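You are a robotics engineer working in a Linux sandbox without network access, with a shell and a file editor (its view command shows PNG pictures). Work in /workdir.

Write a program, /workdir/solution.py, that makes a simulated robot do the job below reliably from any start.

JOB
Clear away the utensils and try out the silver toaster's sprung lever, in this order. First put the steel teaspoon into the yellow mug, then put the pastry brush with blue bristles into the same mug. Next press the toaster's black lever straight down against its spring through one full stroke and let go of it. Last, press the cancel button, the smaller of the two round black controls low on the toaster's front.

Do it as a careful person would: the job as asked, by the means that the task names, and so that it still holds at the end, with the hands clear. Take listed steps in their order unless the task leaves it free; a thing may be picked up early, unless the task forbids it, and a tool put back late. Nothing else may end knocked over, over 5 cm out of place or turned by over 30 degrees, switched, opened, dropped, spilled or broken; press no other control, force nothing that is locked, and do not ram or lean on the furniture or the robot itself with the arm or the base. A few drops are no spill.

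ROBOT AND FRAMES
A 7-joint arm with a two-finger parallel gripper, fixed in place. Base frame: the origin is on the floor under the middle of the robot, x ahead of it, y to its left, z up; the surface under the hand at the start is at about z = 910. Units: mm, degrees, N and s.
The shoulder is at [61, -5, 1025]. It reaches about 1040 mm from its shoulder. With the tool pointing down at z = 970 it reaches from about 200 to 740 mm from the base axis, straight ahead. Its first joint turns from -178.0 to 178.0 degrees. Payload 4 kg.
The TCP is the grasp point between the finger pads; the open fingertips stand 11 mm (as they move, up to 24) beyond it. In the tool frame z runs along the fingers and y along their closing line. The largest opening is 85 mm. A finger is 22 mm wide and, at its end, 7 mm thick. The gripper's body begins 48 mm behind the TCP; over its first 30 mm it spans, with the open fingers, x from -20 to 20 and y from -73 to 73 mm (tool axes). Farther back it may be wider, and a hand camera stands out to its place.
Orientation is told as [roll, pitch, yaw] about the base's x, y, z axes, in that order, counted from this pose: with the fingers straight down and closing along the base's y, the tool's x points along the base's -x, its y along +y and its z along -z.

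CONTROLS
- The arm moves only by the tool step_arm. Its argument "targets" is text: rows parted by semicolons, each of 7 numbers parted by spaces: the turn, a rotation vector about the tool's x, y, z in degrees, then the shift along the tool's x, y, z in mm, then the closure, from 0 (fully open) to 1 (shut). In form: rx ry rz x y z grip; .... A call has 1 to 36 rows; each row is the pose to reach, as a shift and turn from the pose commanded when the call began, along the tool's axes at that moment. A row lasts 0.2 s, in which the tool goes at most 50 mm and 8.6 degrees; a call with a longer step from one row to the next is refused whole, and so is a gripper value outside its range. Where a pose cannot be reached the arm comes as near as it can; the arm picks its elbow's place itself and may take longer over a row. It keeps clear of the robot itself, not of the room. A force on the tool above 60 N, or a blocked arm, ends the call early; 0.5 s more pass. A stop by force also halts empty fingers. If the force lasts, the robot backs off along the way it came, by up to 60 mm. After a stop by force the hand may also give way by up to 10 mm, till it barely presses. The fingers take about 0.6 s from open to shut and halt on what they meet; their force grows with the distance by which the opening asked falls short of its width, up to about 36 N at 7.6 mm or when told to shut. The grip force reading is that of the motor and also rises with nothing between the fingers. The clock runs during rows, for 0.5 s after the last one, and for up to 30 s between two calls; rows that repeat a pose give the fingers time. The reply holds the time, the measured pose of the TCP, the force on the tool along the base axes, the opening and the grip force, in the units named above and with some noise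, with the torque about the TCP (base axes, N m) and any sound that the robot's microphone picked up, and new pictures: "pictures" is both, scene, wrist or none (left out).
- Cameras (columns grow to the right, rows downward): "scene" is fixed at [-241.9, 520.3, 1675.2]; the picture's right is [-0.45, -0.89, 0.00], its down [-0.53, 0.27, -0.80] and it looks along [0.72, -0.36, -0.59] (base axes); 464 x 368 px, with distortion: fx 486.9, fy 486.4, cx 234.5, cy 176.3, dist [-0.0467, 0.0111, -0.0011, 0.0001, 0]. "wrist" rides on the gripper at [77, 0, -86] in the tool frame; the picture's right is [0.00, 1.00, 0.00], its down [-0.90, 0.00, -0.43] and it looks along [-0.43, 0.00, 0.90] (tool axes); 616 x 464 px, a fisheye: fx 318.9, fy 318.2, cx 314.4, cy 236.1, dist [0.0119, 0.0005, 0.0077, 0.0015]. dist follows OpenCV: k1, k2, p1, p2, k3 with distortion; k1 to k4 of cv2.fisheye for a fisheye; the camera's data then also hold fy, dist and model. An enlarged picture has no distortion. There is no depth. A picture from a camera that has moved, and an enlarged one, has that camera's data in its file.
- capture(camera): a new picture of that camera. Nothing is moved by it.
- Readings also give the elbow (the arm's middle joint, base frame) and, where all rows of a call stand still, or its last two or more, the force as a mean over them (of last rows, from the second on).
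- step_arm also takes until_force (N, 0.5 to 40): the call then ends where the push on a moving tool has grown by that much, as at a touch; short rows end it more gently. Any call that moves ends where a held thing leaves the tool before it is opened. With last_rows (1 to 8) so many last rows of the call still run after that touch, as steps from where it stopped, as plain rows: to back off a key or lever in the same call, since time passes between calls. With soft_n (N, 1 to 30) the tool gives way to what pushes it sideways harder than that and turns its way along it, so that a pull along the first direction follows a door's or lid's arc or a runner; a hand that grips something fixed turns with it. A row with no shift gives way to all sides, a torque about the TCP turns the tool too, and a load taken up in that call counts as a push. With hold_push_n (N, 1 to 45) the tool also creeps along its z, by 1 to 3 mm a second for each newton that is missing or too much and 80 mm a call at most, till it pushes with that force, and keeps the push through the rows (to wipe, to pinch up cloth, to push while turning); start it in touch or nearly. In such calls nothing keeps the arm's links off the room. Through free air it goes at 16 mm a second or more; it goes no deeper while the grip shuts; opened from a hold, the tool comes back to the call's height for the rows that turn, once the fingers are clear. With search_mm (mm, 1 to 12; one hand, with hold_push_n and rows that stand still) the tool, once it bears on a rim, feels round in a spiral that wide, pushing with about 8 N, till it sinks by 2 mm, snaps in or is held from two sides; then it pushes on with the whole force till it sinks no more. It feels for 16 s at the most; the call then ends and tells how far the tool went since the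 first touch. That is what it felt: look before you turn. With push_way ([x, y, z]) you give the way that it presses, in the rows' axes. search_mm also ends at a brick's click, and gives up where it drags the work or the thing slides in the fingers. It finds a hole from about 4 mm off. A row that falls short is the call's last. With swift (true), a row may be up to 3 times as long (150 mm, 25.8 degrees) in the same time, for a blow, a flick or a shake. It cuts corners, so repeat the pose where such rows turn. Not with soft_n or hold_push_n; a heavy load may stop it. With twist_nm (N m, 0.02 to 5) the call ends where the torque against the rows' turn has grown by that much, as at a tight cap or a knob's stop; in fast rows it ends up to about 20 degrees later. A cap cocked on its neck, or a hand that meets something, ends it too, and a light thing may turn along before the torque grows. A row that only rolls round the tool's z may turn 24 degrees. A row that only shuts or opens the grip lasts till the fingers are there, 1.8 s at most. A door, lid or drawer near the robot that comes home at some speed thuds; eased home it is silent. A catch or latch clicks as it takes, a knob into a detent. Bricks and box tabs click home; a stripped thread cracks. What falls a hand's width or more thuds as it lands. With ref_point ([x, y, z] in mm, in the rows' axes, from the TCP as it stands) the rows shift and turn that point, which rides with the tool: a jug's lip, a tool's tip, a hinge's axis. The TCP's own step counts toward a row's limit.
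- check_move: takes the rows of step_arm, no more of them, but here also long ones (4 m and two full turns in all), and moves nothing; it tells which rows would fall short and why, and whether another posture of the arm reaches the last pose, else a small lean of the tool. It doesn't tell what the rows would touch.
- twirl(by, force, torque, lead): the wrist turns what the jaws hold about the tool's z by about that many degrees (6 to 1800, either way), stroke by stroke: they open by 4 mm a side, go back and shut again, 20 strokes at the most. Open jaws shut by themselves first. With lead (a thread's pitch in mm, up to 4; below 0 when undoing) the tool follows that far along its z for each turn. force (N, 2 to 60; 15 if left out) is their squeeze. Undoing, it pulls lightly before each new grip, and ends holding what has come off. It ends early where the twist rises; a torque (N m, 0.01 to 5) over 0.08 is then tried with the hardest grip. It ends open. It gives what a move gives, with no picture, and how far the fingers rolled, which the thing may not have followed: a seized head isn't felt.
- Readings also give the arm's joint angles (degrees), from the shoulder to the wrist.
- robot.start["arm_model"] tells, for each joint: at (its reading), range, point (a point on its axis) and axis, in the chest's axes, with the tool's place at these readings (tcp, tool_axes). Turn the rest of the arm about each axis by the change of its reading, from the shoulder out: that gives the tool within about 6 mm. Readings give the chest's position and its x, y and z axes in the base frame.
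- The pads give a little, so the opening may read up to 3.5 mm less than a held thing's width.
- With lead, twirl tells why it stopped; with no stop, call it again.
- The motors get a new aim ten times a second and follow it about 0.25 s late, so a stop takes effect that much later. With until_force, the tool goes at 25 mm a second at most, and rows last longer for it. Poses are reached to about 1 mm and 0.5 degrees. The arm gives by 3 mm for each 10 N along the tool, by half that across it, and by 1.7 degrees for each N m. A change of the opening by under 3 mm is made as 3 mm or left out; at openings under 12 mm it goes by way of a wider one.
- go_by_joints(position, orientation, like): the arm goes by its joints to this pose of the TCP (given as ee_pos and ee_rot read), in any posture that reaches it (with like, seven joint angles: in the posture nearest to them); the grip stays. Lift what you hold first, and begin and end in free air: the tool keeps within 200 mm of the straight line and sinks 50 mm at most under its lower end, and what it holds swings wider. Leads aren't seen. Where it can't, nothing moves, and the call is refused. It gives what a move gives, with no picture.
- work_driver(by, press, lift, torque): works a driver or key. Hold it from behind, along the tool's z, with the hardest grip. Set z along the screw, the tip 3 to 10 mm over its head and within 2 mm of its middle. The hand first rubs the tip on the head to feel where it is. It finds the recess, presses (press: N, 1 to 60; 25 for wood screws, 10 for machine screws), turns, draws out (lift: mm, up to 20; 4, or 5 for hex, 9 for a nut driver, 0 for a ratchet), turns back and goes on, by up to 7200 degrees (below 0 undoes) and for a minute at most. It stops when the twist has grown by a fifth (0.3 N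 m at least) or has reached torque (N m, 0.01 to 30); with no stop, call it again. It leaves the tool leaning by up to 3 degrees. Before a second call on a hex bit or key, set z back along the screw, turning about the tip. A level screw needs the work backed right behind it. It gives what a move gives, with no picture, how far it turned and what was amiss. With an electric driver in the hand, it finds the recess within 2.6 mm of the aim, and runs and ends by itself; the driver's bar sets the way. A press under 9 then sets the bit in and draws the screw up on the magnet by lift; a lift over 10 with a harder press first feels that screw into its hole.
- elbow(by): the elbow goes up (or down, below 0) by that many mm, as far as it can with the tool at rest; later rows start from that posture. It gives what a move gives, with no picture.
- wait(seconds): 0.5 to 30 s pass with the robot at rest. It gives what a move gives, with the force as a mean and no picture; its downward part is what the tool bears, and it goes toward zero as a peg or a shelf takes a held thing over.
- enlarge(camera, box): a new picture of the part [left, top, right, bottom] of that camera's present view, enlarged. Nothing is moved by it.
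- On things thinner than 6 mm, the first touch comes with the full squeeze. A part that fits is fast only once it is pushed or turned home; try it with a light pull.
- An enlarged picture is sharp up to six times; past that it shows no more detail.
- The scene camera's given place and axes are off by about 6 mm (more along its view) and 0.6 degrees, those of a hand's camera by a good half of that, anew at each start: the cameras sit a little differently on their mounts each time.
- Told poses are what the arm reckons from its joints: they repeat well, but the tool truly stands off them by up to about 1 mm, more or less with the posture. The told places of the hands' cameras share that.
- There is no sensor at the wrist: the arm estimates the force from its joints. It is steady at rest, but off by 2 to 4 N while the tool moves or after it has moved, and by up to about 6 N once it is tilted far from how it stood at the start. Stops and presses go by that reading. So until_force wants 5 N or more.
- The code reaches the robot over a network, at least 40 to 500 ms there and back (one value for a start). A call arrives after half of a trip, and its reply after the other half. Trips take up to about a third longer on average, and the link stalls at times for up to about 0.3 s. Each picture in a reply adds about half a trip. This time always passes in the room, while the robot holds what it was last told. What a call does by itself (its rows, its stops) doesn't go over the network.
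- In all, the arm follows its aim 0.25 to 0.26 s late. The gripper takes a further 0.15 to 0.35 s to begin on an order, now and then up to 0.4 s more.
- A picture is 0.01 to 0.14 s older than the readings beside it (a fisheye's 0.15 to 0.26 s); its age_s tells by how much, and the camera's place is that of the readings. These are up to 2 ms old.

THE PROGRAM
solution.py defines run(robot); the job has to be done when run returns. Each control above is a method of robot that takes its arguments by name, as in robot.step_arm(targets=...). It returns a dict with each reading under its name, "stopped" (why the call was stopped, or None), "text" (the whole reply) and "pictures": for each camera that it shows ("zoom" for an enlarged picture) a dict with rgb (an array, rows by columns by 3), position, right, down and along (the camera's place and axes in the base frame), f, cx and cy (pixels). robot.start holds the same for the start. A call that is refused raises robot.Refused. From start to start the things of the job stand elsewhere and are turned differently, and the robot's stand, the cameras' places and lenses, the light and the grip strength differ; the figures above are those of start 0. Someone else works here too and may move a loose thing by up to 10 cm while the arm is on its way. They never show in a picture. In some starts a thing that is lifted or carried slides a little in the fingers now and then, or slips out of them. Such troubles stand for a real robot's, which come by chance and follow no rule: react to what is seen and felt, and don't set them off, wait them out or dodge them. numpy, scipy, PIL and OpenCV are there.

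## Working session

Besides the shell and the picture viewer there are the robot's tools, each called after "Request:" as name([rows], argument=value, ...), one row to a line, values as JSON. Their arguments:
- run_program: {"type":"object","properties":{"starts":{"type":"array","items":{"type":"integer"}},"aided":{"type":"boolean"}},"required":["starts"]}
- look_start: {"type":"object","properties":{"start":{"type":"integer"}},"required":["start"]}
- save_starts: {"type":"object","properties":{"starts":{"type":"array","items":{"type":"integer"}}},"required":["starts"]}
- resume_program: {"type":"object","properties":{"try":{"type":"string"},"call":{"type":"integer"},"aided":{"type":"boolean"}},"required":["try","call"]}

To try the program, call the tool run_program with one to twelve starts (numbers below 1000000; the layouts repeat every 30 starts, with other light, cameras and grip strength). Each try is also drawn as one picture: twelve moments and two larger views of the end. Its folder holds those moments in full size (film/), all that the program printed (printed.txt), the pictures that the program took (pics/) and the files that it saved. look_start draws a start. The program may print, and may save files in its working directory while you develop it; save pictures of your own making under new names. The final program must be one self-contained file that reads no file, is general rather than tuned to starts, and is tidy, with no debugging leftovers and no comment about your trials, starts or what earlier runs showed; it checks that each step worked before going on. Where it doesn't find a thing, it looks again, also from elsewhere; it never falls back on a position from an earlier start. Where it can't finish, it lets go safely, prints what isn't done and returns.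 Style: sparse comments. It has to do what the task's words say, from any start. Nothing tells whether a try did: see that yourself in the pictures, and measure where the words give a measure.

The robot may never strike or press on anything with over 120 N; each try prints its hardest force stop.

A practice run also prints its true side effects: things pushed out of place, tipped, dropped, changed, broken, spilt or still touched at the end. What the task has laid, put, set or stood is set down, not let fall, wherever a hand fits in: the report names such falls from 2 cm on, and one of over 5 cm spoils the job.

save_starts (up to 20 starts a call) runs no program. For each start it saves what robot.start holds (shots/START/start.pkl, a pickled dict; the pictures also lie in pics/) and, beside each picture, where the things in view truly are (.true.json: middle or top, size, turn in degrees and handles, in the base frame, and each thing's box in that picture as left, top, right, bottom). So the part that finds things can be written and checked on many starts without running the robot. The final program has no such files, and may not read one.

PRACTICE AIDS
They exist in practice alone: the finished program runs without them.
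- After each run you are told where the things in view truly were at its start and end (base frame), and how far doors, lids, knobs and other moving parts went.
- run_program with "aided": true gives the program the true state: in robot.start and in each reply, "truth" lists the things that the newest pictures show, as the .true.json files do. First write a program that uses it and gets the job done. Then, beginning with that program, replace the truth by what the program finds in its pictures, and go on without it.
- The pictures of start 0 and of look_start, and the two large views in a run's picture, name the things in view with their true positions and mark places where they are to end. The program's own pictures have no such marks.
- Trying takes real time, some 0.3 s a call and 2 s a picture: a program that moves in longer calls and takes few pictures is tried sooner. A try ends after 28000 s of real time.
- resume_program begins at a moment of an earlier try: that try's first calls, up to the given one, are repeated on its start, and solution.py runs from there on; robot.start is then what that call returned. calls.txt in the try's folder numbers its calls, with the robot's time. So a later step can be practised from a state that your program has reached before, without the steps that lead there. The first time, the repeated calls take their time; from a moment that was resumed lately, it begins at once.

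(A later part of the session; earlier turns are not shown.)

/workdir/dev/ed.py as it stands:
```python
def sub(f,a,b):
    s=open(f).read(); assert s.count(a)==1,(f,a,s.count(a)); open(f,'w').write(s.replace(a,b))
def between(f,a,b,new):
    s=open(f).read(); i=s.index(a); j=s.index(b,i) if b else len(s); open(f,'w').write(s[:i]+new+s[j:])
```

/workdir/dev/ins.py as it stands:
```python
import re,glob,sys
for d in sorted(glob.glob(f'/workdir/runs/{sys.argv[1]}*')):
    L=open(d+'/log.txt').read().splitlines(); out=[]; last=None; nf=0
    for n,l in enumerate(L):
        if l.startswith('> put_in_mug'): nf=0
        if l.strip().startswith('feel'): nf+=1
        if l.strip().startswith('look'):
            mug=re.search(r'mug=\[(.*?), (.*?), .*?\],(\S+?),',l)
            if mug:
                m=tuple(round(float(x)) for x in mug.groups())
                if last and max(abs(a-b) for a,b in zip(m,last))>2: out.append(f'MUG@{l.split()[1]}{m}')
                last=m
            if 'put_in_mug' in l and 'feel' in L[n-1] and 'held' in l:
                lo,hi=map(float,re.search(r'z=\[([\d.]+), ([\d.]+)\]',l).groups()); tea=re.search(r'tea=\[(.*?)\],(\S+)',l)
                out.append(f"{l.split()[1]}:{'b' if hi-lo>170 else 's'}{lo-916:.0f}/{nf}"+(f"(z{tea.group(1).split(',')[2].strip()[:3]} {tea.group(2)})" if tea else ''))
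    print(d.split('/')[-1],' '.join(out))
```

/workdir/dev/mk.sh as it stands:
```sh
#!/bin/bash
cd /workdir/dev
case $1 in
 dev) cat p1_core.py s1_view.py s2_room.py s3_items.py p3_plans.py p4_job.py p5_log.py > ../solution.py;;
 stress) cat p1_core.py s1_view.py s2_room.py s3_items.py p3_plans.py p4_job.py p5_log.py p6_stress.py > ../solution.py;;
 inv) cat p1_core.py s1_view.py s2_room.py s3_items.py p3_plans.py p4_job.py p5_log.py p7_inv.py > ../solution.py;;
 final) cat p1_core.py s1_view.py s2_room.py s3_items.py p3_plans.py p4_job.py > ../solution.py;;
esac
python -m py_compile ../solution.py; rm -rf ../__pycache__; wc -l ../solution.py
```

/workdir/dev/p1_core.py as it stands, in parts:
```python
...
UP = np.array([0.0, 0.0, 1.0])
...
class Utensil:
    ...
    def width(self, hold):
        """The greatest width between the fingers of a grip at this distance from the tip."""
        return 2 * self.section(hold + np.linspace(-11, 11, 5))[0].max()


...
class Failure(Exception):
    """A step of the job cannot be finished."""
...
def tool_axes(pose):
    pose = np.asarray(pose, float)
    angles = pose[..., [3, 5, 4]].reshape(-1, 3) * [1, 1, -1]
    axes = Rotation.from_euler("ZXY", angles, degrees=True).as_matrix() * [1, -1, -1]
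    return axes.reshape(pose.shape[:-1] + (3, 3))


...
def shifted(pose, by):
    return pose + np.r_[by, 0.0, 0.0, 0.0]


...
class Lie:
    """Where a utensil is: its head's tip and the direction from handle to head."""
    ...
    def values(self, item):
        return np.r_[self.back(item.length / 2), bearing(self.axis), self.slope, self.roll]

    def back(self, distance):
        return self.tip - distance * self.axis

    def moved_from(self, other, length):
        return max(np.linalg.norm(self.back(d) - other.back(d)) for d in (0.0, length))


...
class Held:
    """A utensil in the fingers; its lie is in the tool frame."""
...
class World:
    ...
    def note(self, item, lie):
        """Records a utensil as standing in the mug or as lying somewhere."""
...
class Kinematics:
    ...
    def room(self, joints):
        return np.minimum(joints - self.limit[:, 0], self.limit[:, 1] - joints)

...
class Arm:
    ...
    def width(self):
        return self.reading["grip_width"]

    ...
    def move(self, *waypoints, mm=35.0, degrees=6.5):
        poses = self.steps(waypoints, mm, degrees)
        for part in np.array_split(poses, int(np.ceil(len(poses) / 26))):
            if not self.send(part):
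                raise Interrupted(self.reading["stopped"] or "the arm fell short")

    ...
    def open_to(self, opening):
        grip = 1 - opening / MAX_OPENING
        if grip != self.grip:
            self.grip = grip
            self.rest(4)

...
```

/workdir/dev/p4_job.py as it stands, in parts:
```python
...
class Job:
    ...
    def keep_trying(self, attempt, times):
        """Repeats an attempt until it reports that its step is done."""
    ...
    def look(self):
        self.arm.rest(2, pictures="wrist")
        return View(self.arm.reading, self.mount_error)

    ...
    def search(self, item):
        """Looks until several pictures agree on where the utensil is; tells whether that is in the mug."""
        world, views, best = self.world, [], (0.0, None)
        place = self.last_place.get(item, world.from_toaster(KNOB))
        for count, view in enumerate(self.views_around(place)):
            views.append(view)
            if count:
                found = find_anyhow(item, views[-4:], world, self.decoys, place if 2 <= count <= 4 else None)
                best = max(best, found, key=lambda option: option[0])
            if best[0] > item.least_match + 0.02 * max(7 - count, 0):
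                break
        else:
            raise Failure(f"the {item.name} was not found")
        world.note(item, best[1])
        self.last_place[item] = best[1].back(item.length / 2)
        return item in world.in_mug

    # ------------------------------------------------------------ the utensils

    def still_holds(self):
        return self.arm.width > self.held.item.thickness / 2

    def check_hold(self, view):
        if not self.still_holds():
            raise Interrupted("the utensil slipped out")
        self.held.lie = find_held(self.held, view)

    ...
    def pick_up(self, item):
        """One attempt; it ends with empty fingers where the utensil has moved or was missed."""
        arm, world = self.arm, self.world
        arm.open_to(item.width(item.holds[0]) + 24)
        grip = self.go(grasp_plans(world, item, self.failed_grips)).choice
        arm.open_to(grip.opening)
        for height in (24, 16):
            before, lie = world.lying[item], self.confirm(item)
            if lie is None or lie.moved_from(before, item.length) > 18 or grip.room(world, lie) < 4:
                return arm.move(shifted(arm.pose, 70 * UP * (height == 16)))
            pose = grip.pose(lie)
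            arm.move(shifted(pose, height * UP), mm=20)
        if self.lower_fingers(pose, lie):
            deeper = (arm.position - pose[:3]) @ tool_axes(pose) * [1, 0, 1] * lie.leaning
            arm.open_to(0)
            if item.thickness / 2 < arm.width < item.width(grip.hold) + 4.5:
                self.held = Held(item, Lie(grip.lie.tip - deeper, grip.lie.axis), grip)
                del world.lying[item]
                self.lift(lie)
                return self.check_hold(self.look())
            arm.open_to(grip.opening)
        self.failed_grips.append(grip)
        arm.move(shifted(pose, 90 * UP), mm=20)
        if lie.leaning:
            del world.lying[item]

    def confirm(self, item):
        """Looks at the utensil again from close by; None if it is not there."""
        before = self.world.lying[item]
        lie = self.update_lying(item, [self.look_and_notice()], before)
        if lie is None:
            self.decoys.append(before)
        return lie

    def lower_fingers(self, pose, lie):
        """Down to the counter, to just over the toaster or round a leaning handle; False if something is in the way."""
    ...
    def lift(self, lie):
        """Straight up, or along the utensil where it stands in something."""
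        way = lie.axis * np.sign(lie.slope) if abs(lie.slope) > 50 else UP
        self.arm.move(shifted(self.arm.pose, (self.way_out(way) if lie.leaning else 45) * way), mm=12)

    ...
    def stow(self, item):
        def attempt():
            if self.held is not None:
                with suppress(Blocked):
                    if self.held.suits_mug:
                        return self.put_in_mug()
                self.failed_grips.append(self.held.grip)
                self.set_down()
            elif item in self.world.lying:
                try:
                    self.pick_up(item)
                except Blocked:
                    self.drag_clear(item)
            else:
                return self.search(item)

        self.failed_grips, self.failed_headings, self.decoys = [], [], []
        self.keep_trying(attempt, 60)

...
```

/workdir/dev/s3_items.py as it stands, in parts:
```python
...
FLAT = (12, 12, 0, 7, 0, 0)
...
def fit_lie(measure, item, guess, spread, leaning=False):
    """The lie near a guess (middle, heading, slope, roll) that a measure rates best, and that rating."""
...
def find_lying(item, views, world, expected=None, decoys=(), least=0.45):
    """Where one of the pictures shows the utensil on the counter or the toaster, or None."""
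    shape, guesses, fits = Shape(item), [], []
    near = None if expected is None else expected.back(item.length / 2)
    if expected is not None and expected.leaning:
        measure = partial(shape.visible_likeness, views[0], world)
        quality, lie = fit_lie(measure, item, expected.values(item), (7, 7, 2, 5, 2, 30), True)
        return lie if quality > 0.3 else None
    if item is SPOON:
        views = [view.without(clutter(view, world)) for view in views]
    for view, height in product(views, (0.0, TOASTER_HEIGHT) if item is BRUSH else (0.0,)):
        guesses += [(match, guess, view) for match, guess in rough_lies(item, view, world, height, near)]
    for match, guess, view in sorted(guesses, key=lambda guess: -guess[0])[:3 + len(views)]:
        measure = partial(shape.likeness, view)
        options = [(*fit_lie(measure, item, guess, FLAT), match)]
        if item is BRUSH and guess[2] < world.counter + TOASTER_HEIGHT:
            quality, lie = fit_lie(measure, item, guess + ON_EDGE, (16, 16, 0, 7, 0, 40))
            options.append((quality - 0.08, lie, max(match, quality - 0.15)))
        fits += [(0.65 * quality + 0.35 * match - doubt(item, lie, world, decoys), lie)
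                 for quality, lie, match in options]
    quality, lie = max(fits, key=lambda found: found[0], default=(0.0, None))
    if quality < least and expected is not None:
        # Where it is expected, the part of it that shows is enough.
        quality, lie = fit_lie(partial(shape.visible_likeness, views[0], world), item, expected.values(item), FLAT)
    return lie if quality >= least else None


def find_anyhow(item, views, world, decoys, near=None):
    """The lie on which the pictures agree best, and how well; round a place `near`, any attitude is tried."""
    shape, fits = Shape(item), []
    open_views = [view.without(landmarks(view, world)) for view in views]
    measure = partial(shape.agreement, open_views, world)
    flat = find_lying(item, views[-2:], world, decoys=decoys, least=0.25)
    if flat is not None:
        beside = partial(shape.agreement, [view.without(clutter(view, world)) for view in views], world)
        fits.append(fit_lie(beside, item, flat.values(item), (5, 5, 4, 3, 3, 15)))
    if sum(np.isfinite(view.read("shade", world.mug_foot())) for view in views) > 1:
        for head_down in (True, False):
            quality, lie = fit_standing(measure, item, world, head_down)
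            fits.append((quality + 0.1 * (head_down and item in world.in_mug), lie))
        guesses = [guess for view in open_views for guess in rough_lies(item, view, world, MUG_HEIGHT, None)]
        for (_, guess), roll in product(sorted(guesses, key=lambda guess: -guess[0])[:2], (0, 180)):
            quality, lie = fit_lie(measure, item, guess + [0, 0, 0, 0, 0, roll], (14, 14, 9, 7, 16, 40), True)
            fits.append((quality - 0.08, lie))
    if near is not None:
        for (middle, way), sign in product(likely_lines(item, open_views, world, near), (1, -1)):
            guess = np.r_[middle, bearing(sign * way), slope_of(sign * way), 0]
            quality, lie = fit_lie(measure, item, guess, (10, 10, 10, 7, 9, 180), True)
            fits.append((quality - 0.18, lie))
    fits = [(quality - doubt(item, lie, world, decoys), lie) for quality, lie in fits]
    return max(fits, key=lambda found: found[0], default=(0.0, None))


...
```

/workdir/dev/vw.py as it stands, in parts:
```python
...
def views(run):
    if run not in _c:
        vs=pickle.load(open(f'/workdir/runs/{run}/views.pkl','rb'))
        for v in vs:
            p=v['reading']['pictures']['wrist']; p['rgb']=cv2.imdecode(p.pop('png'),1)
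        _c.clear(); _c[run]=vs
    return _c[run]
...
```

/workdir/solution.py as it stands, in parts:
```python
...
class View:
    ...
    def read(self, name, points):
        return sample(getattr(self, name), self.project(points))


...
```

```bash
cd /workdir/dev; python - <<'E'
from ed import *
f='s3_items.py'
between(f,"    if quality < least and expected is not None:","def find_anyhow",'''    if quality < least and expected is not None:
        # Where it is expected, the part of it that shows is enough.
        quality, lie = fit_lie(partial(shape.visible_likeness, views[0], world), item, expected.values(item), FLAT)
        least = 0.35
    return lie if quality >= least else None


''')
f='p4_job.py'
between(f,"        for height in (24, 16):","    def confirm(",'''        for height in (24, 16):
            before, lie = world.lying[item], self.confirm(item)
            if lie is None:
                self.failed_grips.append(grip)
            if lie is None or lie.moved_from(before, item.length) > 18 or grip.room(world, lie) < 4:
                return arm.move(shifted(arm.pose, 70 * UP * (height == 16)))
            pose = grip.pose(lie)
            arm.move(shifted(pose, height * UP), mm=20)
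        lowered = self.lower_fingers(pose, lie)
        if lowered or lie.leaning:
            del world.lying[item]
        if lowered:
            deeper = (arm.position - pose[:3]) @ tool_axes(pose) * [1, 0, 1] * lie.leaning
            arm.open_to(0)
            if item.thickness / 2 < arm.width < item.width(grip.hold) + 4.5:
                self.held = Held(item, Lie(grip.lie.tip - deeper, grip.lie.axis), grip)
                self.lift(lie)
                return self.check_hold(self.look())
            self.decoys.append(lie)
            arm.open_to(grip.opening)
        self.failed_grips.append(grip)
        arm.move(shifted(pose, 90 * UP), mm=20)

''')
sub(f,"""                break
        else:
            raise Failure(f"the {item.name} was not found")
        world.note(item, best[1])
        self.last_place[item] = best[1].back(item.length / 2)
        return item in world.in_mug
""","""                world.note(item, best[1])
                self.last_place[item] = best[1].back(item.length / 2)
                return item in world.in_mug
        if not self.decoys:
            raise Failure(f"the {item.name} was not found")
        # It is nowhere else, so the places that were ruled out get another look.
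        self.decoys = []
        return False
""")
sub(f,"self.keep_trying(attempt, 60)","self.keep_trying(attempt, 50)")
E
cd ..; dev/mk.sh dev
```

```text
2051 ../solution.py
```

Request:
run_program(starts=[74,82,83,84,85,86,87,88,89,90], aided=true)

```text
start 74: the program ran to its end; ended at 272 s after 110 calls; force stops 0; side effects: none; picture: runs/028_start74/film.png
truly, at the start (base frame, mm): teaspoon middle [381.0, 355.0, 917.0], turned -154.0 degrees; mug middle [392.0, -249.0, 957.0], turned 29.0 degrees; pastry brush middle [620.0, 250.0, 1105.0], turned 0.0 degrees; toaster lever middle [621.0, 250.0, 1036.0], slid to -0.0 (shut 0.0, open 76.0); toaster browning dial middle [512.0, 220.0, 948.0], turned to 100.0 degrees (shut 0.0, open 250.0); toaster middle [652.0, 250.0, 1005.0], turned -90.0 degrees
truly, at the end (base frame, mm): teaspoon middle [374.0, -279.0, 981.0], turned 83.0 degrees; mug middle [392.0, -249.0, 957.0], turned 29.0 degrees; pastry brush middle [377.0, -283.0, 1010.0], turned 91.0 degrees; toaster lever middle [621.0, 250.0, 1036.0], slid to -0.0 (shut 0.0, open 76.0); toaster cancel button middle [515.0, 280.0, 948.0], slid to -0.0 (shut 0.0, open 2.0); toaster browning dial middle [512.0, 220.0, 948.0], turned to 100.0 degrees (shut 0.0, open 250.0); toaster middle [652.0, 250.0, 1005.0], turned -90.0 degrees
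truly, parts that move: toaster lever slides from 0 (shut) to 76 (open) mm: -0 at the start, -0 to 75.7 on the way, -0 at the end; toaster browning dial turns from 0 (shut) to 250 (open) degrees: 100 at the start, 100 to 100 on the way, 100 at the end; kettle lid turns from 0 (shut) to 82 (open) degrees: -0 at the start, -0 to -0 on the way, -0 at the end; kettle switch turns from 0 (shut) to 14 (open) degrees: 0 at the start, 0 to 0 on the way, 0 at the end; toaster cancel button slides from 0 (shut) to 2 (open) mm: -0 at the start, -0 to 1.7 on the way, -0 at the end

start 82: the program ran to its end; ended at 272 s after 106 calls; force stops 0; side effects: none; picture: runs/028_start82/film.png
truly, at the start (base frame, mm): teaspoon middle [316.0, 248.0, 917.0], turned 121.0 degrees; mug middle [400.0, -176.0, 957.0], turned 124.0 degrees; pastry brush middle [570.0, 250.0, 1105.0], turned 0.0 degrees; toaster lever middle [571.0, 250.0, 1036.0], slid to -0.0 (shut 0.0, open 76.0); toaster browning dial middle [462.0, 220.0, 948.0], turned to 100.0 degrees (shut 0.0, open 250.0); toaster middle [602.0, 250.0, 1005.0], turned -90.0 degrees
truly, at the end (base frame, mm): teaspoon middle [411.0, -213.0, 981.0], turned 91.0 degrees; mug middle [400.0, -176.0, 957.0], turned 124.0 degrees; pastry brush middle [410.0, -218.0, 1009.0], turned 92.0 degrees; toaster lever middle [571.0, 250.0, 1036.0], slid to -0.0 (shut 0.0, open 76.0); toaster cancel button middle [465.0, 280.0, 948.0], slid to -0.0 (shut 0.0, open 2.0); toaster browning dial middle [462.0, 220.0, 948.0], turned to 100.0 degrees (shut 0.0, open 250.0); toaster middle [602.0, 250.0, 1005.0], turned -90.0 degrees
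truly, parts that move: toaster lever slides from 0 (shut) to 76 (open) mm: -0 at the start, -0 to 75.6 on the way, -0 at the end; toaster browning dial turns from 0 (shut) to 250 (open) degrees: 100 at the start, 100 to 100 on the way, 100 at the end; kettle lid turns from 0 (shut) to 82 (open) degrees: -0 at the start, -0 to -0 on the way, -0 at the end; kettle switch turns from 0 (shut) to 14 (open) degrees: 0 at the start, 0 to 0 on the way, 0 at the end; toaster cancel button slides from 0 (shut) to 2 (open) mm: -0 at the start, -0 to 1.9 on the way, -0 at the end

start 83: the program ran to its end; ended at 386 s after 166 calls; force stops 0; side effects: none; picture: runs/028_start83/film.png
truly, at the start (base frame, mm): teaspoon middle [294.0, 488.0, 917.0], turned 32.0 degrees; mug middle [257.0, 168.0, 957.0], turned -53.0 degrees; pastry brush middle [520.0, 250.0, 1105.0], turned 0.0 degrees; toaster lever middle [521.0, 250.0, 1036.0], slid to -0.0 (shut 0.0, open 76.0); toaster browning dial middle [412.0, 220.0, 948.0], turned to 100.0 degrees (shut 0.0, open 250.0); toaster middle [552.0, 250.0, 1005.0], turned -90.0 degrees
truly, at the end (base frame, mm): teaspoon middle [240.0, 204.0, 980.0], turned -71.0 degrees; mug middle [257.0, 168.0, 957.0], turned -53.0 degrees; pastry brush middle [244.0, 208.0, 1010.0], turned -81.0 degrees; toaster lever middle [521.0, 250.0, 1036.0], slid to -0.0 (shut 0.0, open 76.0); toaster cancel button middle [415.0, 280.0, 948.0], slid to -0.0 (shut 0.0, open 2.0); toaster browning dial middle [412.0, 220.0, 948.0], turned to 100.0 degrees (shut 0.0, open 250.0); toaster middle [552.0, 250.0, 1005.0], turned -90.0 degrees
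truly, parts that move: toaster lever slides from 0 (shut) to 76 (open) mm: -0 at the start, -0 to 75.7 on the way, -0 at the end; toaster browning dial turns from 0 (shut) to 250 (open) degrees: 100 at the start, 100 to 100 on the way, 100 at the end; kettle lid turns from 0 (shut) to 82 (open) degrees: -0 at the start, -0 to -0 on the way, -0 at the end; kettle switch turns from 0 (shut) to 14 (open) degrees: 0 at the start, 0 to 0 on the way, 0 at the end; toaster cancel button slides from 0 (shut) to 2 (open) mm: -0 at the start, -0 to 2 on the way, -0 at the end

start 84: the program ran to its end; ended at 267 s after 110 calls; force stops 0; side effects: none; picture: runs/028_start84/film.png
truly, at the start (base frame, mm): teaspoon middle [564.0, 476.0, 917.0], turned 125.0 degrees; mug middle [386.0, 57.0, 957.0], turned -109.0 degrees; pastry brush middle [620.0, 200.0, 1105.0], turned 0.0 degrees; toaster lever middle [621.0, 200.0, 1036.0], slid to -0.0 (shut 0.0, open 76.0); toaster cancel button middle [515.0, 230.0, 948.0], slid to -0.0 (shut 0.0, open 2.0); toaster browning dial middle [512.0, 170.0, 948.0], turned to 100.0 degrees (shut 0.0, open 250.0); toaster middle [652.0, 200.0, 1005.0], turned -90.0 degrees
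truly, at the end (base frame, mm): mug middle [386.0, 57.0, 957.0], turned -109.0 degrees; pastry brush middle [403.0, 100.0, 1010.0], turned -108.0 degrees; toaster lever middle [621.0, 200.0, 1036.0], slid to -0.0 (shut 0.0, open 76.0); toaster middle [652.0, 200.0, 1005.0], turned -90.0 degrees; toaster browning dial middle [512.0, 170.0, 948.0], turned to 100.0 degrees (shut 0.0, open 250.0); toaster plug middle [888.0, 20.0, 1080.0], turned -90.0 degrees; toaster cord middle [849.0, 76.0, 943.0]; kettle lid middle [658.0, -286.0, 1125.0], turned to -0.0 degrees (shut 0.0, open 82.0)
truly, parts that move: toaster lever slides from 0 (shut) to 76 (open) mm: -0 at the start, -0 to 75.6 on the way, -0 at the end; toaster cancel button slides from 0 (shut) to 2 (open) mm: -0 at the start, -0 to 1.9 on the way, -0 at the end; toaster browning dial turns from 0 (shut) to 250 (open) degrees: 100 at the start, 100 to 100 on the way, 100 at the end; kettle lid turns from 0 (shut) to 82 (open) degrees: -0 at the start, -0 to -0 on the way, -0 at the end; kettle switch turns from 0 (shut) to 14 (open) degrees: 0 at the start, 0 to 0 on the way, 0 at the end

start 85: the program ran to its end; ended at 290 s after 131 calls; force stops 0; side effects: none; picture: runs/028_start85/film.png
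truly, at the start (base frame, mm): teaspoon middle [361.0, 194.0, 917.0], turned -143.0 degrees; mug middle [370.0, -26.0, 957.0], turned 162.0 degrees; pastry brush middle [570.0, 200.0, 1105.0], turned 0.0 degrees; toaster lever middle [571.0, 200.0, 1036.0], slid to -0.0 (shut 0.0, open 76.0); toaster cancel button middle [465.0, 230.0, 948.0], slid to -0.0 (shut 0.0, open 2.0); kettle lid middle [608.0, -286.0, 1125.0], turned to -0.0 degrees (shut 0.0, open 82.0); kettle middle [612.0, -313.0, 1024.0], turned -80.0 degrees; kettle switch middle [521.0, -354.0, 948.0], turned to 0.0 degrees (shut 0.0, open 14.0); toaster browning dial middle [462.0, 170.0, 948.0], turned to 100.0 degrees (shut 0.0, open 250.0); kettle base middle [607.0, -282.0, 921.0], turned -80.0 degrees
truly, at the end (base frame, mm): teaspoon middle [395.0, -14.0, 977.0], turned -72.0 degrees; mug middle [370.0, -26.0, 957.0], turned 162.0 degrees; pastry brush middle [411.0, -11.0, 1007.0], turned -140.0 degrees; toaster lever middle [571.0, 200.0, 1036.0], slid to -0.0 (shut 0.0, open 76.0); toaster cancel button middle [465.0, 230.0, 948.0], slid to -0.0 (shut 0.0, open 2.0); toaster browning dial middle [462.0, 170.0, 948.0], turned to 100.0 degrees (shut 0.0, open 250.0); toaster middle [602.0, 200.0, 1005.0], turned -90.0 degrees
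truly, parts that move: toaster lever slides from 0 (shut) to 76 (open) mm: -0 at the start, -0 to 75.6 on the way, -0 at the end; toaster cancel button slides from 0 (shut) to 2 (open) mm: -0 at the start, -0 to 1.9 on the way, -0 at the end; kettle lid turns from 0 (shut) to 82 (open) degrees: -0 at the start, -0 to -0 on the way, -0 at the end; kettle switch turns from 0 (shut) to 14 (open) degrees: 0 at the start, 0 to 0 on the way, 0 at the end; toaster browning dial turns from 0 (shut) to 250 (open) degrees: 100 at the start, 100 to 100 on the way, 100 at the end

start 86: the program ran to its end; ended at 287 s after 110 calls; force stops 0; side effects: none; picture: runs/028_start86/film.png
truly, at the start (base frame, mm): teaspoon middle [328.0, 492.0, 917.0], turned 171.0 degrees; mug middle [362.0, -71.0, 957.0], turned -123.0 degrees; pastry brush middle [570.0, 250.0, 1105.0], turned 0.0 degrees; toaster lever middle [571.0, 250.0, 1036.0], slid to -0.0 (shut 0.0, open 76.0); toaster cancel button middle [465.0, 280.0, 948.0], slid to -0.0 (shut 0.0, open 2.0); toaster browning dial middle [462.0, 220.0, 948.0], turned to 100.0 degrees (shut 0.0, open 250.0); toaster middle [602.0, 250.0, 1005.0], turned -90.0 degrees; kettle lid middle [608.0, -236.0, 1125.0], turned to -0.0 degrees (shut 0.0, open 82.0)
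truly, at the end (base frame, mm): mug middle [362.0, -71.0, 957.0], turned -123.0 degrees; pastry brush middle [380.0, -82.0, 1010.0], turned 111.0 degrees; toaster lever middle [571.0, 250.0, 1036.0], slid to -0.0 (shut 0.0, open 76.0); toaster cancel button middle [465.0, 280.0, 948.0], slid to -0.0 (shut 0.0, open 2.0); toaster browning dial middle [462.0, 220.0, 948.0], turned to 100.0 degrees (shut 0.0, open 250.0); toaster middle [602.0, 250.0, 1005.0], turned -90.0 degrees
truly, parts that move: toaster lever slides from 0 (shut) to 76 (open) mm: -0 at the start, -0 to 75.6 on the way, -0 at the end; toaster cancel button slides from 0 (shut) to 2 (open) mm: -0 at the start, -0 to 1.9 on the way, -0 at the end; toaster browning dial turns from 0 (shut) to 250 (open) degrees: 100 at the start, 100 to 100 on the way, 100 at the end; kettle lid turns from 0 (shut) to 82 (open) degrees: -0 at the start, -0 to -0 on the way, -0 at the end; kettle switch turns from 0 (shut) to 14 (open) degrees: 0 at the start, 0 to 0 on the way, 0 at the end

start 87: the program ran to its end; ended at 269 s after 117 calls; force stops 0; side effects: none; picture: runs/028_start87/film.png
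truly, at the start (base frame, mm): teaspoon middle [269.0, 306.0, 917.0], turned -61.0 degrees; mug middle [235.0, 20.0, 957.0], turned 117.0 degrees; pastry brush middle [520.0, 200.0, 1105.0], turned 0.0 degrees; toaster lever middle [521.0, 200.0, 1036.0], slid to -0.0 (shut 0.0, open 76.0); toaster cancel button middle [415.0, 230.0, 948.0], slid to -0.0 (shut 0.0, open 2.0); toaster browning dial middle [412.0, 170.0, 948.0], turned to 100.0 degrees (shut 0.0, open 250.0); toaster middle [552.0, 200.0, 1005.0], turned -90.0 degrees; kettle lid middle [558.0, -286.0, 1125.0], turned to -0.0 degrees (shut 0.0, open 82.0); toaster plug middle [788.0, 20.0, 1080.0], turned -90.0 degrees
truly, at the end (base frame, mm): teaspoon middle [253.0, 24.0, 981.0], turned -112.0 degrees; mug middle [235.0, 20.0, 957.0], turned 117.0 degrees; pastry brush middle [257.0, 27.0, 1010.0], turned -117.0 degrees; toaster lever middle [521.0, 200.0, 1036.0], slid to -0.0 (shut 0.0, open 76.0); toaster cancel button middle [415.0, 230.0, 948.0], slid to -0.0 (shut 0.0, open 2.0); toaster browning dial middle [412.0, 170.0, 948.0], turned to 100.0 degrees (shut 0.0, open 250.0); toaster middle [552.0, 200.0, 1005.0], turned -90.0 degrees
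truly, parts that move: toaster lever slides from 0 (shut) to 76 (open) mm: -0 at the start, -0 to 75.6 on the way, -0 at the end; toaster cancel button slides from 0 (shut) to 2 (open) mm: -0 at the start, -0 to 2 on the way, -0 at the end; toaster browning dial turns from 0 (shut) to 250 (open) degrees: 100 at the start, 100 to 100 on the way, 100 at the end; kettle lid turns from 0 (shut) to 82 (open) degrees: -0 at the start, -0 to -0 on the way, -0 at the end; kettle switch turns from 0 (shut) to 14 (open) degrees: 0 at the start, 0 to 0 on the way, 0 at the end

start 88: the program ran to its end; ended at 292 s after 131 calls; force stops 0; side effects: none; picture: runs/028_start88/film.png
truly, at the start (base frame, mm): teaspoon middle [569.0, 357.0, 917.0], turned -1.0 degrees; mug middle [315.0, -284.0, 957.0], turned 75.0 degrees; pastry brush middle [570.0, 200.0, 1105.0], turned 0.0 degrees; toaster lever middle [571.0, 200.0, 1036.0], slid to -0.0 (shut 0.0, open 76.0); toaster browning dial middle [462.0, 170.0, 948.0], turned to 100.0 degrees (shut 0.0, open 250.0); toaster middle [602.0, 200.0, 1005.0], turned -90.0 degrees
truly, at the end (base frame, mm): mug middle [315.0, -284.0, 957.0], turned 75.0 degrees; pastry brush middle [297.0, -327.0, 1012.0], turned 65.0 degrees; toaster lever middle [571.0, 200.0, 1036.0], slid to -0.0 (shut 0.0, open 76.0); toaster cancel button middle [465.0, 230.0, 948.0], slid to -0.0 (shut 0.0, open 2.0); toaster browning dial middle [462.0, 170.0, 948.0], turned to 100.0 degrees (shut 0.0, open 250.0); toaster middle [602.0, 200.0, 1005.0], turned -90.0 degrees
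truly, parts that move: toaster lever slides from 0 (shut) to 76 (open) mm: -0 at the start, -0 to 75.6 on the way, -0 at the end; toaster browning dial turns from 0 (shut) to 250 (open) degrees: 100 at the start, 100 to 100 on the way, 100 at the end; kettle lid turns from 0 (shut) to 82 (open) degrees: -0 at the start, -0 to -0 on the way, -0 at the end; kettle switch turns from 0 (shut) to 14 (open) degrees: 0 at the start, 0 to 0 on the way, 0 at the end; toaster cancel button slides from 0 (shut) to 2 (open) mm: -0 at the start, -0 to 1.9 on the way, -0 at the end

start 89: the program ran to its end; ended at 253 s after 110 calls; force stops 0; side effects: none; picture: runs/028_start89/film.png
truly, at the start (base frame, mm): teaspoon middle [435.0, 486.0, 917.0], turned 92.0 degrees; mug middle [296.0, 7.0, 957.0], turned 44.0 degrees; pastry brush middle [570.0, 250.0, 1105.0], turned 0.0 degrees; toaster lever middle [571.0, 250.0, 1036.0], slid to -0.0 (shut 0.0, open 76.0); toaster cancel button middle [465.0, 280.0, 948.0], slid to -0.0 (shut 0.0, open 2.0); toaster browning dial middle [462.0, 220.0, 948.0], turned to 100.0 degrees (shut 0.0, open 250.0); toaster middle [602.0, 250.0, 1005.0], turned -90.0 degrees; kettle lid middle [608.0, -236.0, 1125.0], turned to -0.0 degrees (shut 0.0, open 82.0)
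truly, at the end (base frame, mm): teaspoon middle [289.0, -26.0, 981.0], turned 104.0 degrees; mug middle [296.0, 7.0, 957.0], turned 44.0 degrees; pastry brush middle [298.0, -28.0, 1010.0], turned 117.0 degrees; toaster lever middle [571.0, 250.0, 1036.0], slid to -0.0 (shut 0.0, open 76.0); toaster cancel button middle [465.0, 280.0, 948.0], slid to -0.0 (shut 0.0, open 2.0); toaster browning dial middle [462.0, 220.0, 948.0], turned to 100.0 degrees (shut 0.0, open 250.0); toaster middle [602.0, 250.0, 1005.0], turned -90.0 degrees
truly, parts that move: toaster lever slides from 0 (shut) to 76 (open) mm: -0 at the start, -0 to 75.6 on the way, -0 at the end; toaster cancel button slides from 0 (shut) to 2 (open) mm: -0 at the start, -0 to 1.9 on the way, -0 at the end; toaster browning dial turns from 0 (shut) to 250 (open) degrees: 100 at the start, 100 to 100 on the way, 100 at the end; kettle lid turns from 0 (shut) to 82 (open) degrees: -0 at the start, -0 to -0 on the way, -0 at the end; kettle switch turns from 0 (shut) to 14 (open) degrees: 0 at the start, 0 to 0 on the way, 0 at the end

start 90: the program ran to its end; ended at 294 s after 134 calls; force stops 0; side effects: none; picture: runs/028_start90/film.png
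truly, at the start (base frame, mm): teaspoon middle [446.0, 427.0, 917.0], turned 135.0 degrees; mug middle [339.0, -28.0, 957.0], turned -1.0 degrees; pastry brush middle [570.0, 250.0, 1105.0], turned 0.0 degrees; toaster lever middle [571.0, 250.0, 1036.0], slid to -0.0 (shut 0.0, open 76.0); toaster browning dial middle [462.0, 220.0, 948.0], turned to 100.0 degrees (shut 0.0, open 250.0); toaster middle [602.0, 250.0, 1005.0], turned -90.0 degrees
truly, at the end (base frame, mm): teaspoon middle [333.0, -34.0, 979.0], turned 103.0 degrees; mug middle [335.0, -21.0, 957.0], turned -9.0 degrees; pastry brush middle [334.0, -39.0, 1010.0], turned 133.0 degrees; toaster lever middle [571.0, 250.0, 1036.0], slid to -0.0 (shut 0.0, open 76.0); toaster cancel button middle [465.0, 280.0, 948.0], slid to -0.0 (shut 0.0, open 2.0); toaster browning dial middle [462.0, 220.0, 948.0], turned to 100.0 degrees (shut 0.0, open 250.0); toaster middle [602.0, 250.0, 1005.0], turned -90.0 degrees
truly, parts that move: toaster lever slides from 0 (shut) to 76 (open) mm: -0 at the start, -0 to 75.6 on the way, -0 at the end; toaster browning dial turns from 0 (shut) to 250 (open) degrees: 100 at the start, 100 to 100 on the way, 100 at the end; kettle lid turns from 0 (shut) to 82 (open) degrees: -0 at the start, -0 to -0 on the way, -0 at the end; kettle switch turns from 0 (shut) to 14 (open) degrees: 0 at the start, 0 to 0 on the way, 0 at the end; toaster cancel button slides from 0 (shut) to 2 (open) mm: -0 at the start, -0 to 1.9 on the way, -0 at the end
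```

```bash
cd /workdir; python dev/sm.py 028; python dev/ins.py 028
```

```text
028_start74 cpu6  S l.57 l.52  PICK h106t9 l.55 l.68 w=8.7 h.62  MUG h.60 m.67 h.65  SRCH [15:S43U39L35]  PICK:b h132t25 l.64 l.56 w=16.8 h.60  MUG h.57 m.58 h.55  SRCH [23:S44U17L16]  LEV w=0.0 t2.58 t4.72 t2.87  CAN t2.69  W 
028_start82 cpu6  S l.65 l.54  PICK h106t25 l.59 l.63 w=8.4 h.65  MUG h.66 m.86 h.57  SRCH [15:F16S51U34L30]  PICK:b h132t25 l.63 l.55 w=16.8 h.58  MUG h.59 m.80 h.56  SRCH [23:S50U16L20]  LEV w=0.0 t2.70 t5.05 t2.88  CAN t2.77  W 
028_start83 cpu8  S l.61 l.51  PICK h106t25 l.68 lX.43  SRCH [11:F61]  PICK h106t17 l.53 l.59 w=8.4 h.61  MUG !held_thing_left_the_tool  REC  SRCH [16:F54]  PICK h106t17 l.63 l.72 w=8.7 !held_thing_left_the_tool  REC  SRCH [20:F53]  PICK h106t17 l.61 l.72 w=8.4 h.56  MUG h.66 m.88 h.63  SRCH [28:S34U36L17] [29:S39U39L34]  PICK:b h132t25 l.62 l.53 w=16.3 h.56  MUG h.60 m.88 h.61  SRCH [37:S44U18L10]  LEV w=0.0 t2.72 t5.04 t2.79  CAN t2.72  W 
028_start84 cpu6  S l.56 l.62  PICK h106t33o13 l.70 l.63 w=8.4 h.55  MUG h.66 m.85 h.65  SRCH [15:S36U31L11]  PICK:b h132t25 l.70 l.61 w=16.4 h.61  MUG h.63 m.79 h.63  SRCH [23:S34U16L11]  LEV w=0.0 t2.50 t4.62 t2.72  CAN t2.49  W 
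028_start85 cpu6  S l.70 l.51  PICK h106t17o7F l.59 l.71 w=7.9 h.16  SET  PICK h106t25 l.58  PICK h106t25 l.60 l.67 w=2.4 h.63  MUG h.72 m.88 h.51  SRCH [19:F18S38U31L10]  PICK:b h132t25 l.64 l.57 w=16.5 h.60  MUG h.63 m.79 h.63  SRCH [27:S36U16L11]  LEV w=0.0 t2.69 t5.00 t2.89  CAN t2.73  W 
028_start86 cpu6  S l.59 l.55  PICK h106t25 l.65 l.63 w=8.5 h.52  MUG h.58 m.79 h.61  SRCH [15:F14S53U45L40]  PICK:b h132t25 l.68 l.57 w=16.7 h.61  MUG h.59 m.79 h.54  SRCH [23:S43U15L32]  LEV w=0.0 t2.67 t4.90 t2.90  CAN t2.77  W 
028_start87 cpu6  S l.59 l.65  PICK h106t17 l.69 l.67 w=8.5 h.71  MUG h.65 m.90 h.61  SRCH [15:S39U28L18]  PICK:b h132t25 l.67 l.65  PICK:b h132t25 l.74 l.68 w=16.8 h.61  MUG h.62 m.87 h.62  SRCH [25:S30U16L8]  LEV w=0.0 t2.53 t4.63 t2.81  CAN t2.61  W 
028_start88 cpu6  S l.58 l.58  PICK h106t25o13 l.70 l.77 w=8.4 h.68  MUG h.58 m.77 h.55  SRCH [15:S46U40L34]  PICK:b h132t25 l.65 l.58 w=16.5 h.60  MUG !held_thing_left_the_tool  REC  SRCH [20:F88S1U1L1]  PICK:b h132t25 l.81 l.77 w=16.5 h.59  MUG h.56 m.57 h.51  SRCH [28:S41U16L22]  LEV w=0.0 t2.68 t4.97 t2.84  CAN t2.75  W 
028_start89 cpu6  S l.65 l.56  PICK h106t25 l.53 l.66 w=8.3 h.56  MUG h.66 m.85 h.65  SRCH [15:S49U47L16]  PICK:b h132t25 l.69 l.60 w=16.8 h.62  MUG h.57 m.84 h.52  SRCH [23:S42U15L16]  LEV w=0.0 t2.64 t4.78 t2.91  CAN t2.68  W 
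028_start90 cpu6  S l.57 l.53  PICK h106t9o-13 l.61 l.72 w=2.8 h.62  MUG h.71 m.56 h.74  SRCH [15:F13S60U42L14]  PICK:b h132t25 l.63 l.56 w=16.3 h.59  MUG h.57 m.72 h.53  MUG h.57 m.72 h.52  SRCH [26:S40U14L12]  LEV w=0.0 t2.66 t4.87 t2.87  CAN t2.69  W 
028_start74 13:s-3/3 21:b1/3(z979 85.0,65)
028_start82 13:s-1/3 21:b1/3(z980 90.0,66)
028_start83 26:s0/3 35:b1/3(z981 -70.0,118)
028_start84 13:s-2/3 21:b1/3(z981 -99.0,68)
028_start85 17:s-3/3 25:b1/3(z977 -72.0,115)
028_start86 13:s-1/3 21:b1/3(z980 110.0,65)
028_start87 13:s-2/3 23:b1/3(z981 -112.0,68)
028_start88 13:s-1/3 26:b1/3(z983 71.0,72)
028_start89 13:s-1/3 21:b1/3(z980 103.0,67)
028_start90 13:s-5/3 MUG@21(337, -22, -8) 21:b41/5(z978 120.0,95) 24:b1/5(z982 109.0,100)
```

```bash
cd /workdir && cat dev/mk.sh && dev/mk.sh final && wc -l solution.py && python -c "import ast;ast.parse(open('solution.py').read())" && grep -n "truth\|open(\|pickle\|imwrite\|print(" solution.py
```

```text
#!/bin/bash
cd /workdir/dev
case $1 in
 dev) cat p1_core.py s1_view.py s2_room.py s3_items.py p3_plans.py p4_job.py p5_log.py > ../solution.py;;
 stress) cat p1_core.py s1_view.py s2_room.py s3_items.py p3_plans.py p4_job.py p5_log.py p6_stress.py > ../solution.py;;
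 inv) cat p1_core.py s1_view.py s2_room.py s3_items.py p3_plans.py p4_job.py p5_log.py p7_inv.py > ../solution.py;;
 final) cat p1_core.py s1_view.py s2_room.py s3_items.py p3_plans.py p4_job.py > ../solution.py;;
esac
python -m py_compile ../solution.py; rm -rf ../__pycache__; wc -l ../solution.py
1962 ../solution.py
1962 solution.py
1960:            print(f"Not done: {'; '.join(name for name, _ in steps[done:])} ({error}).")
```

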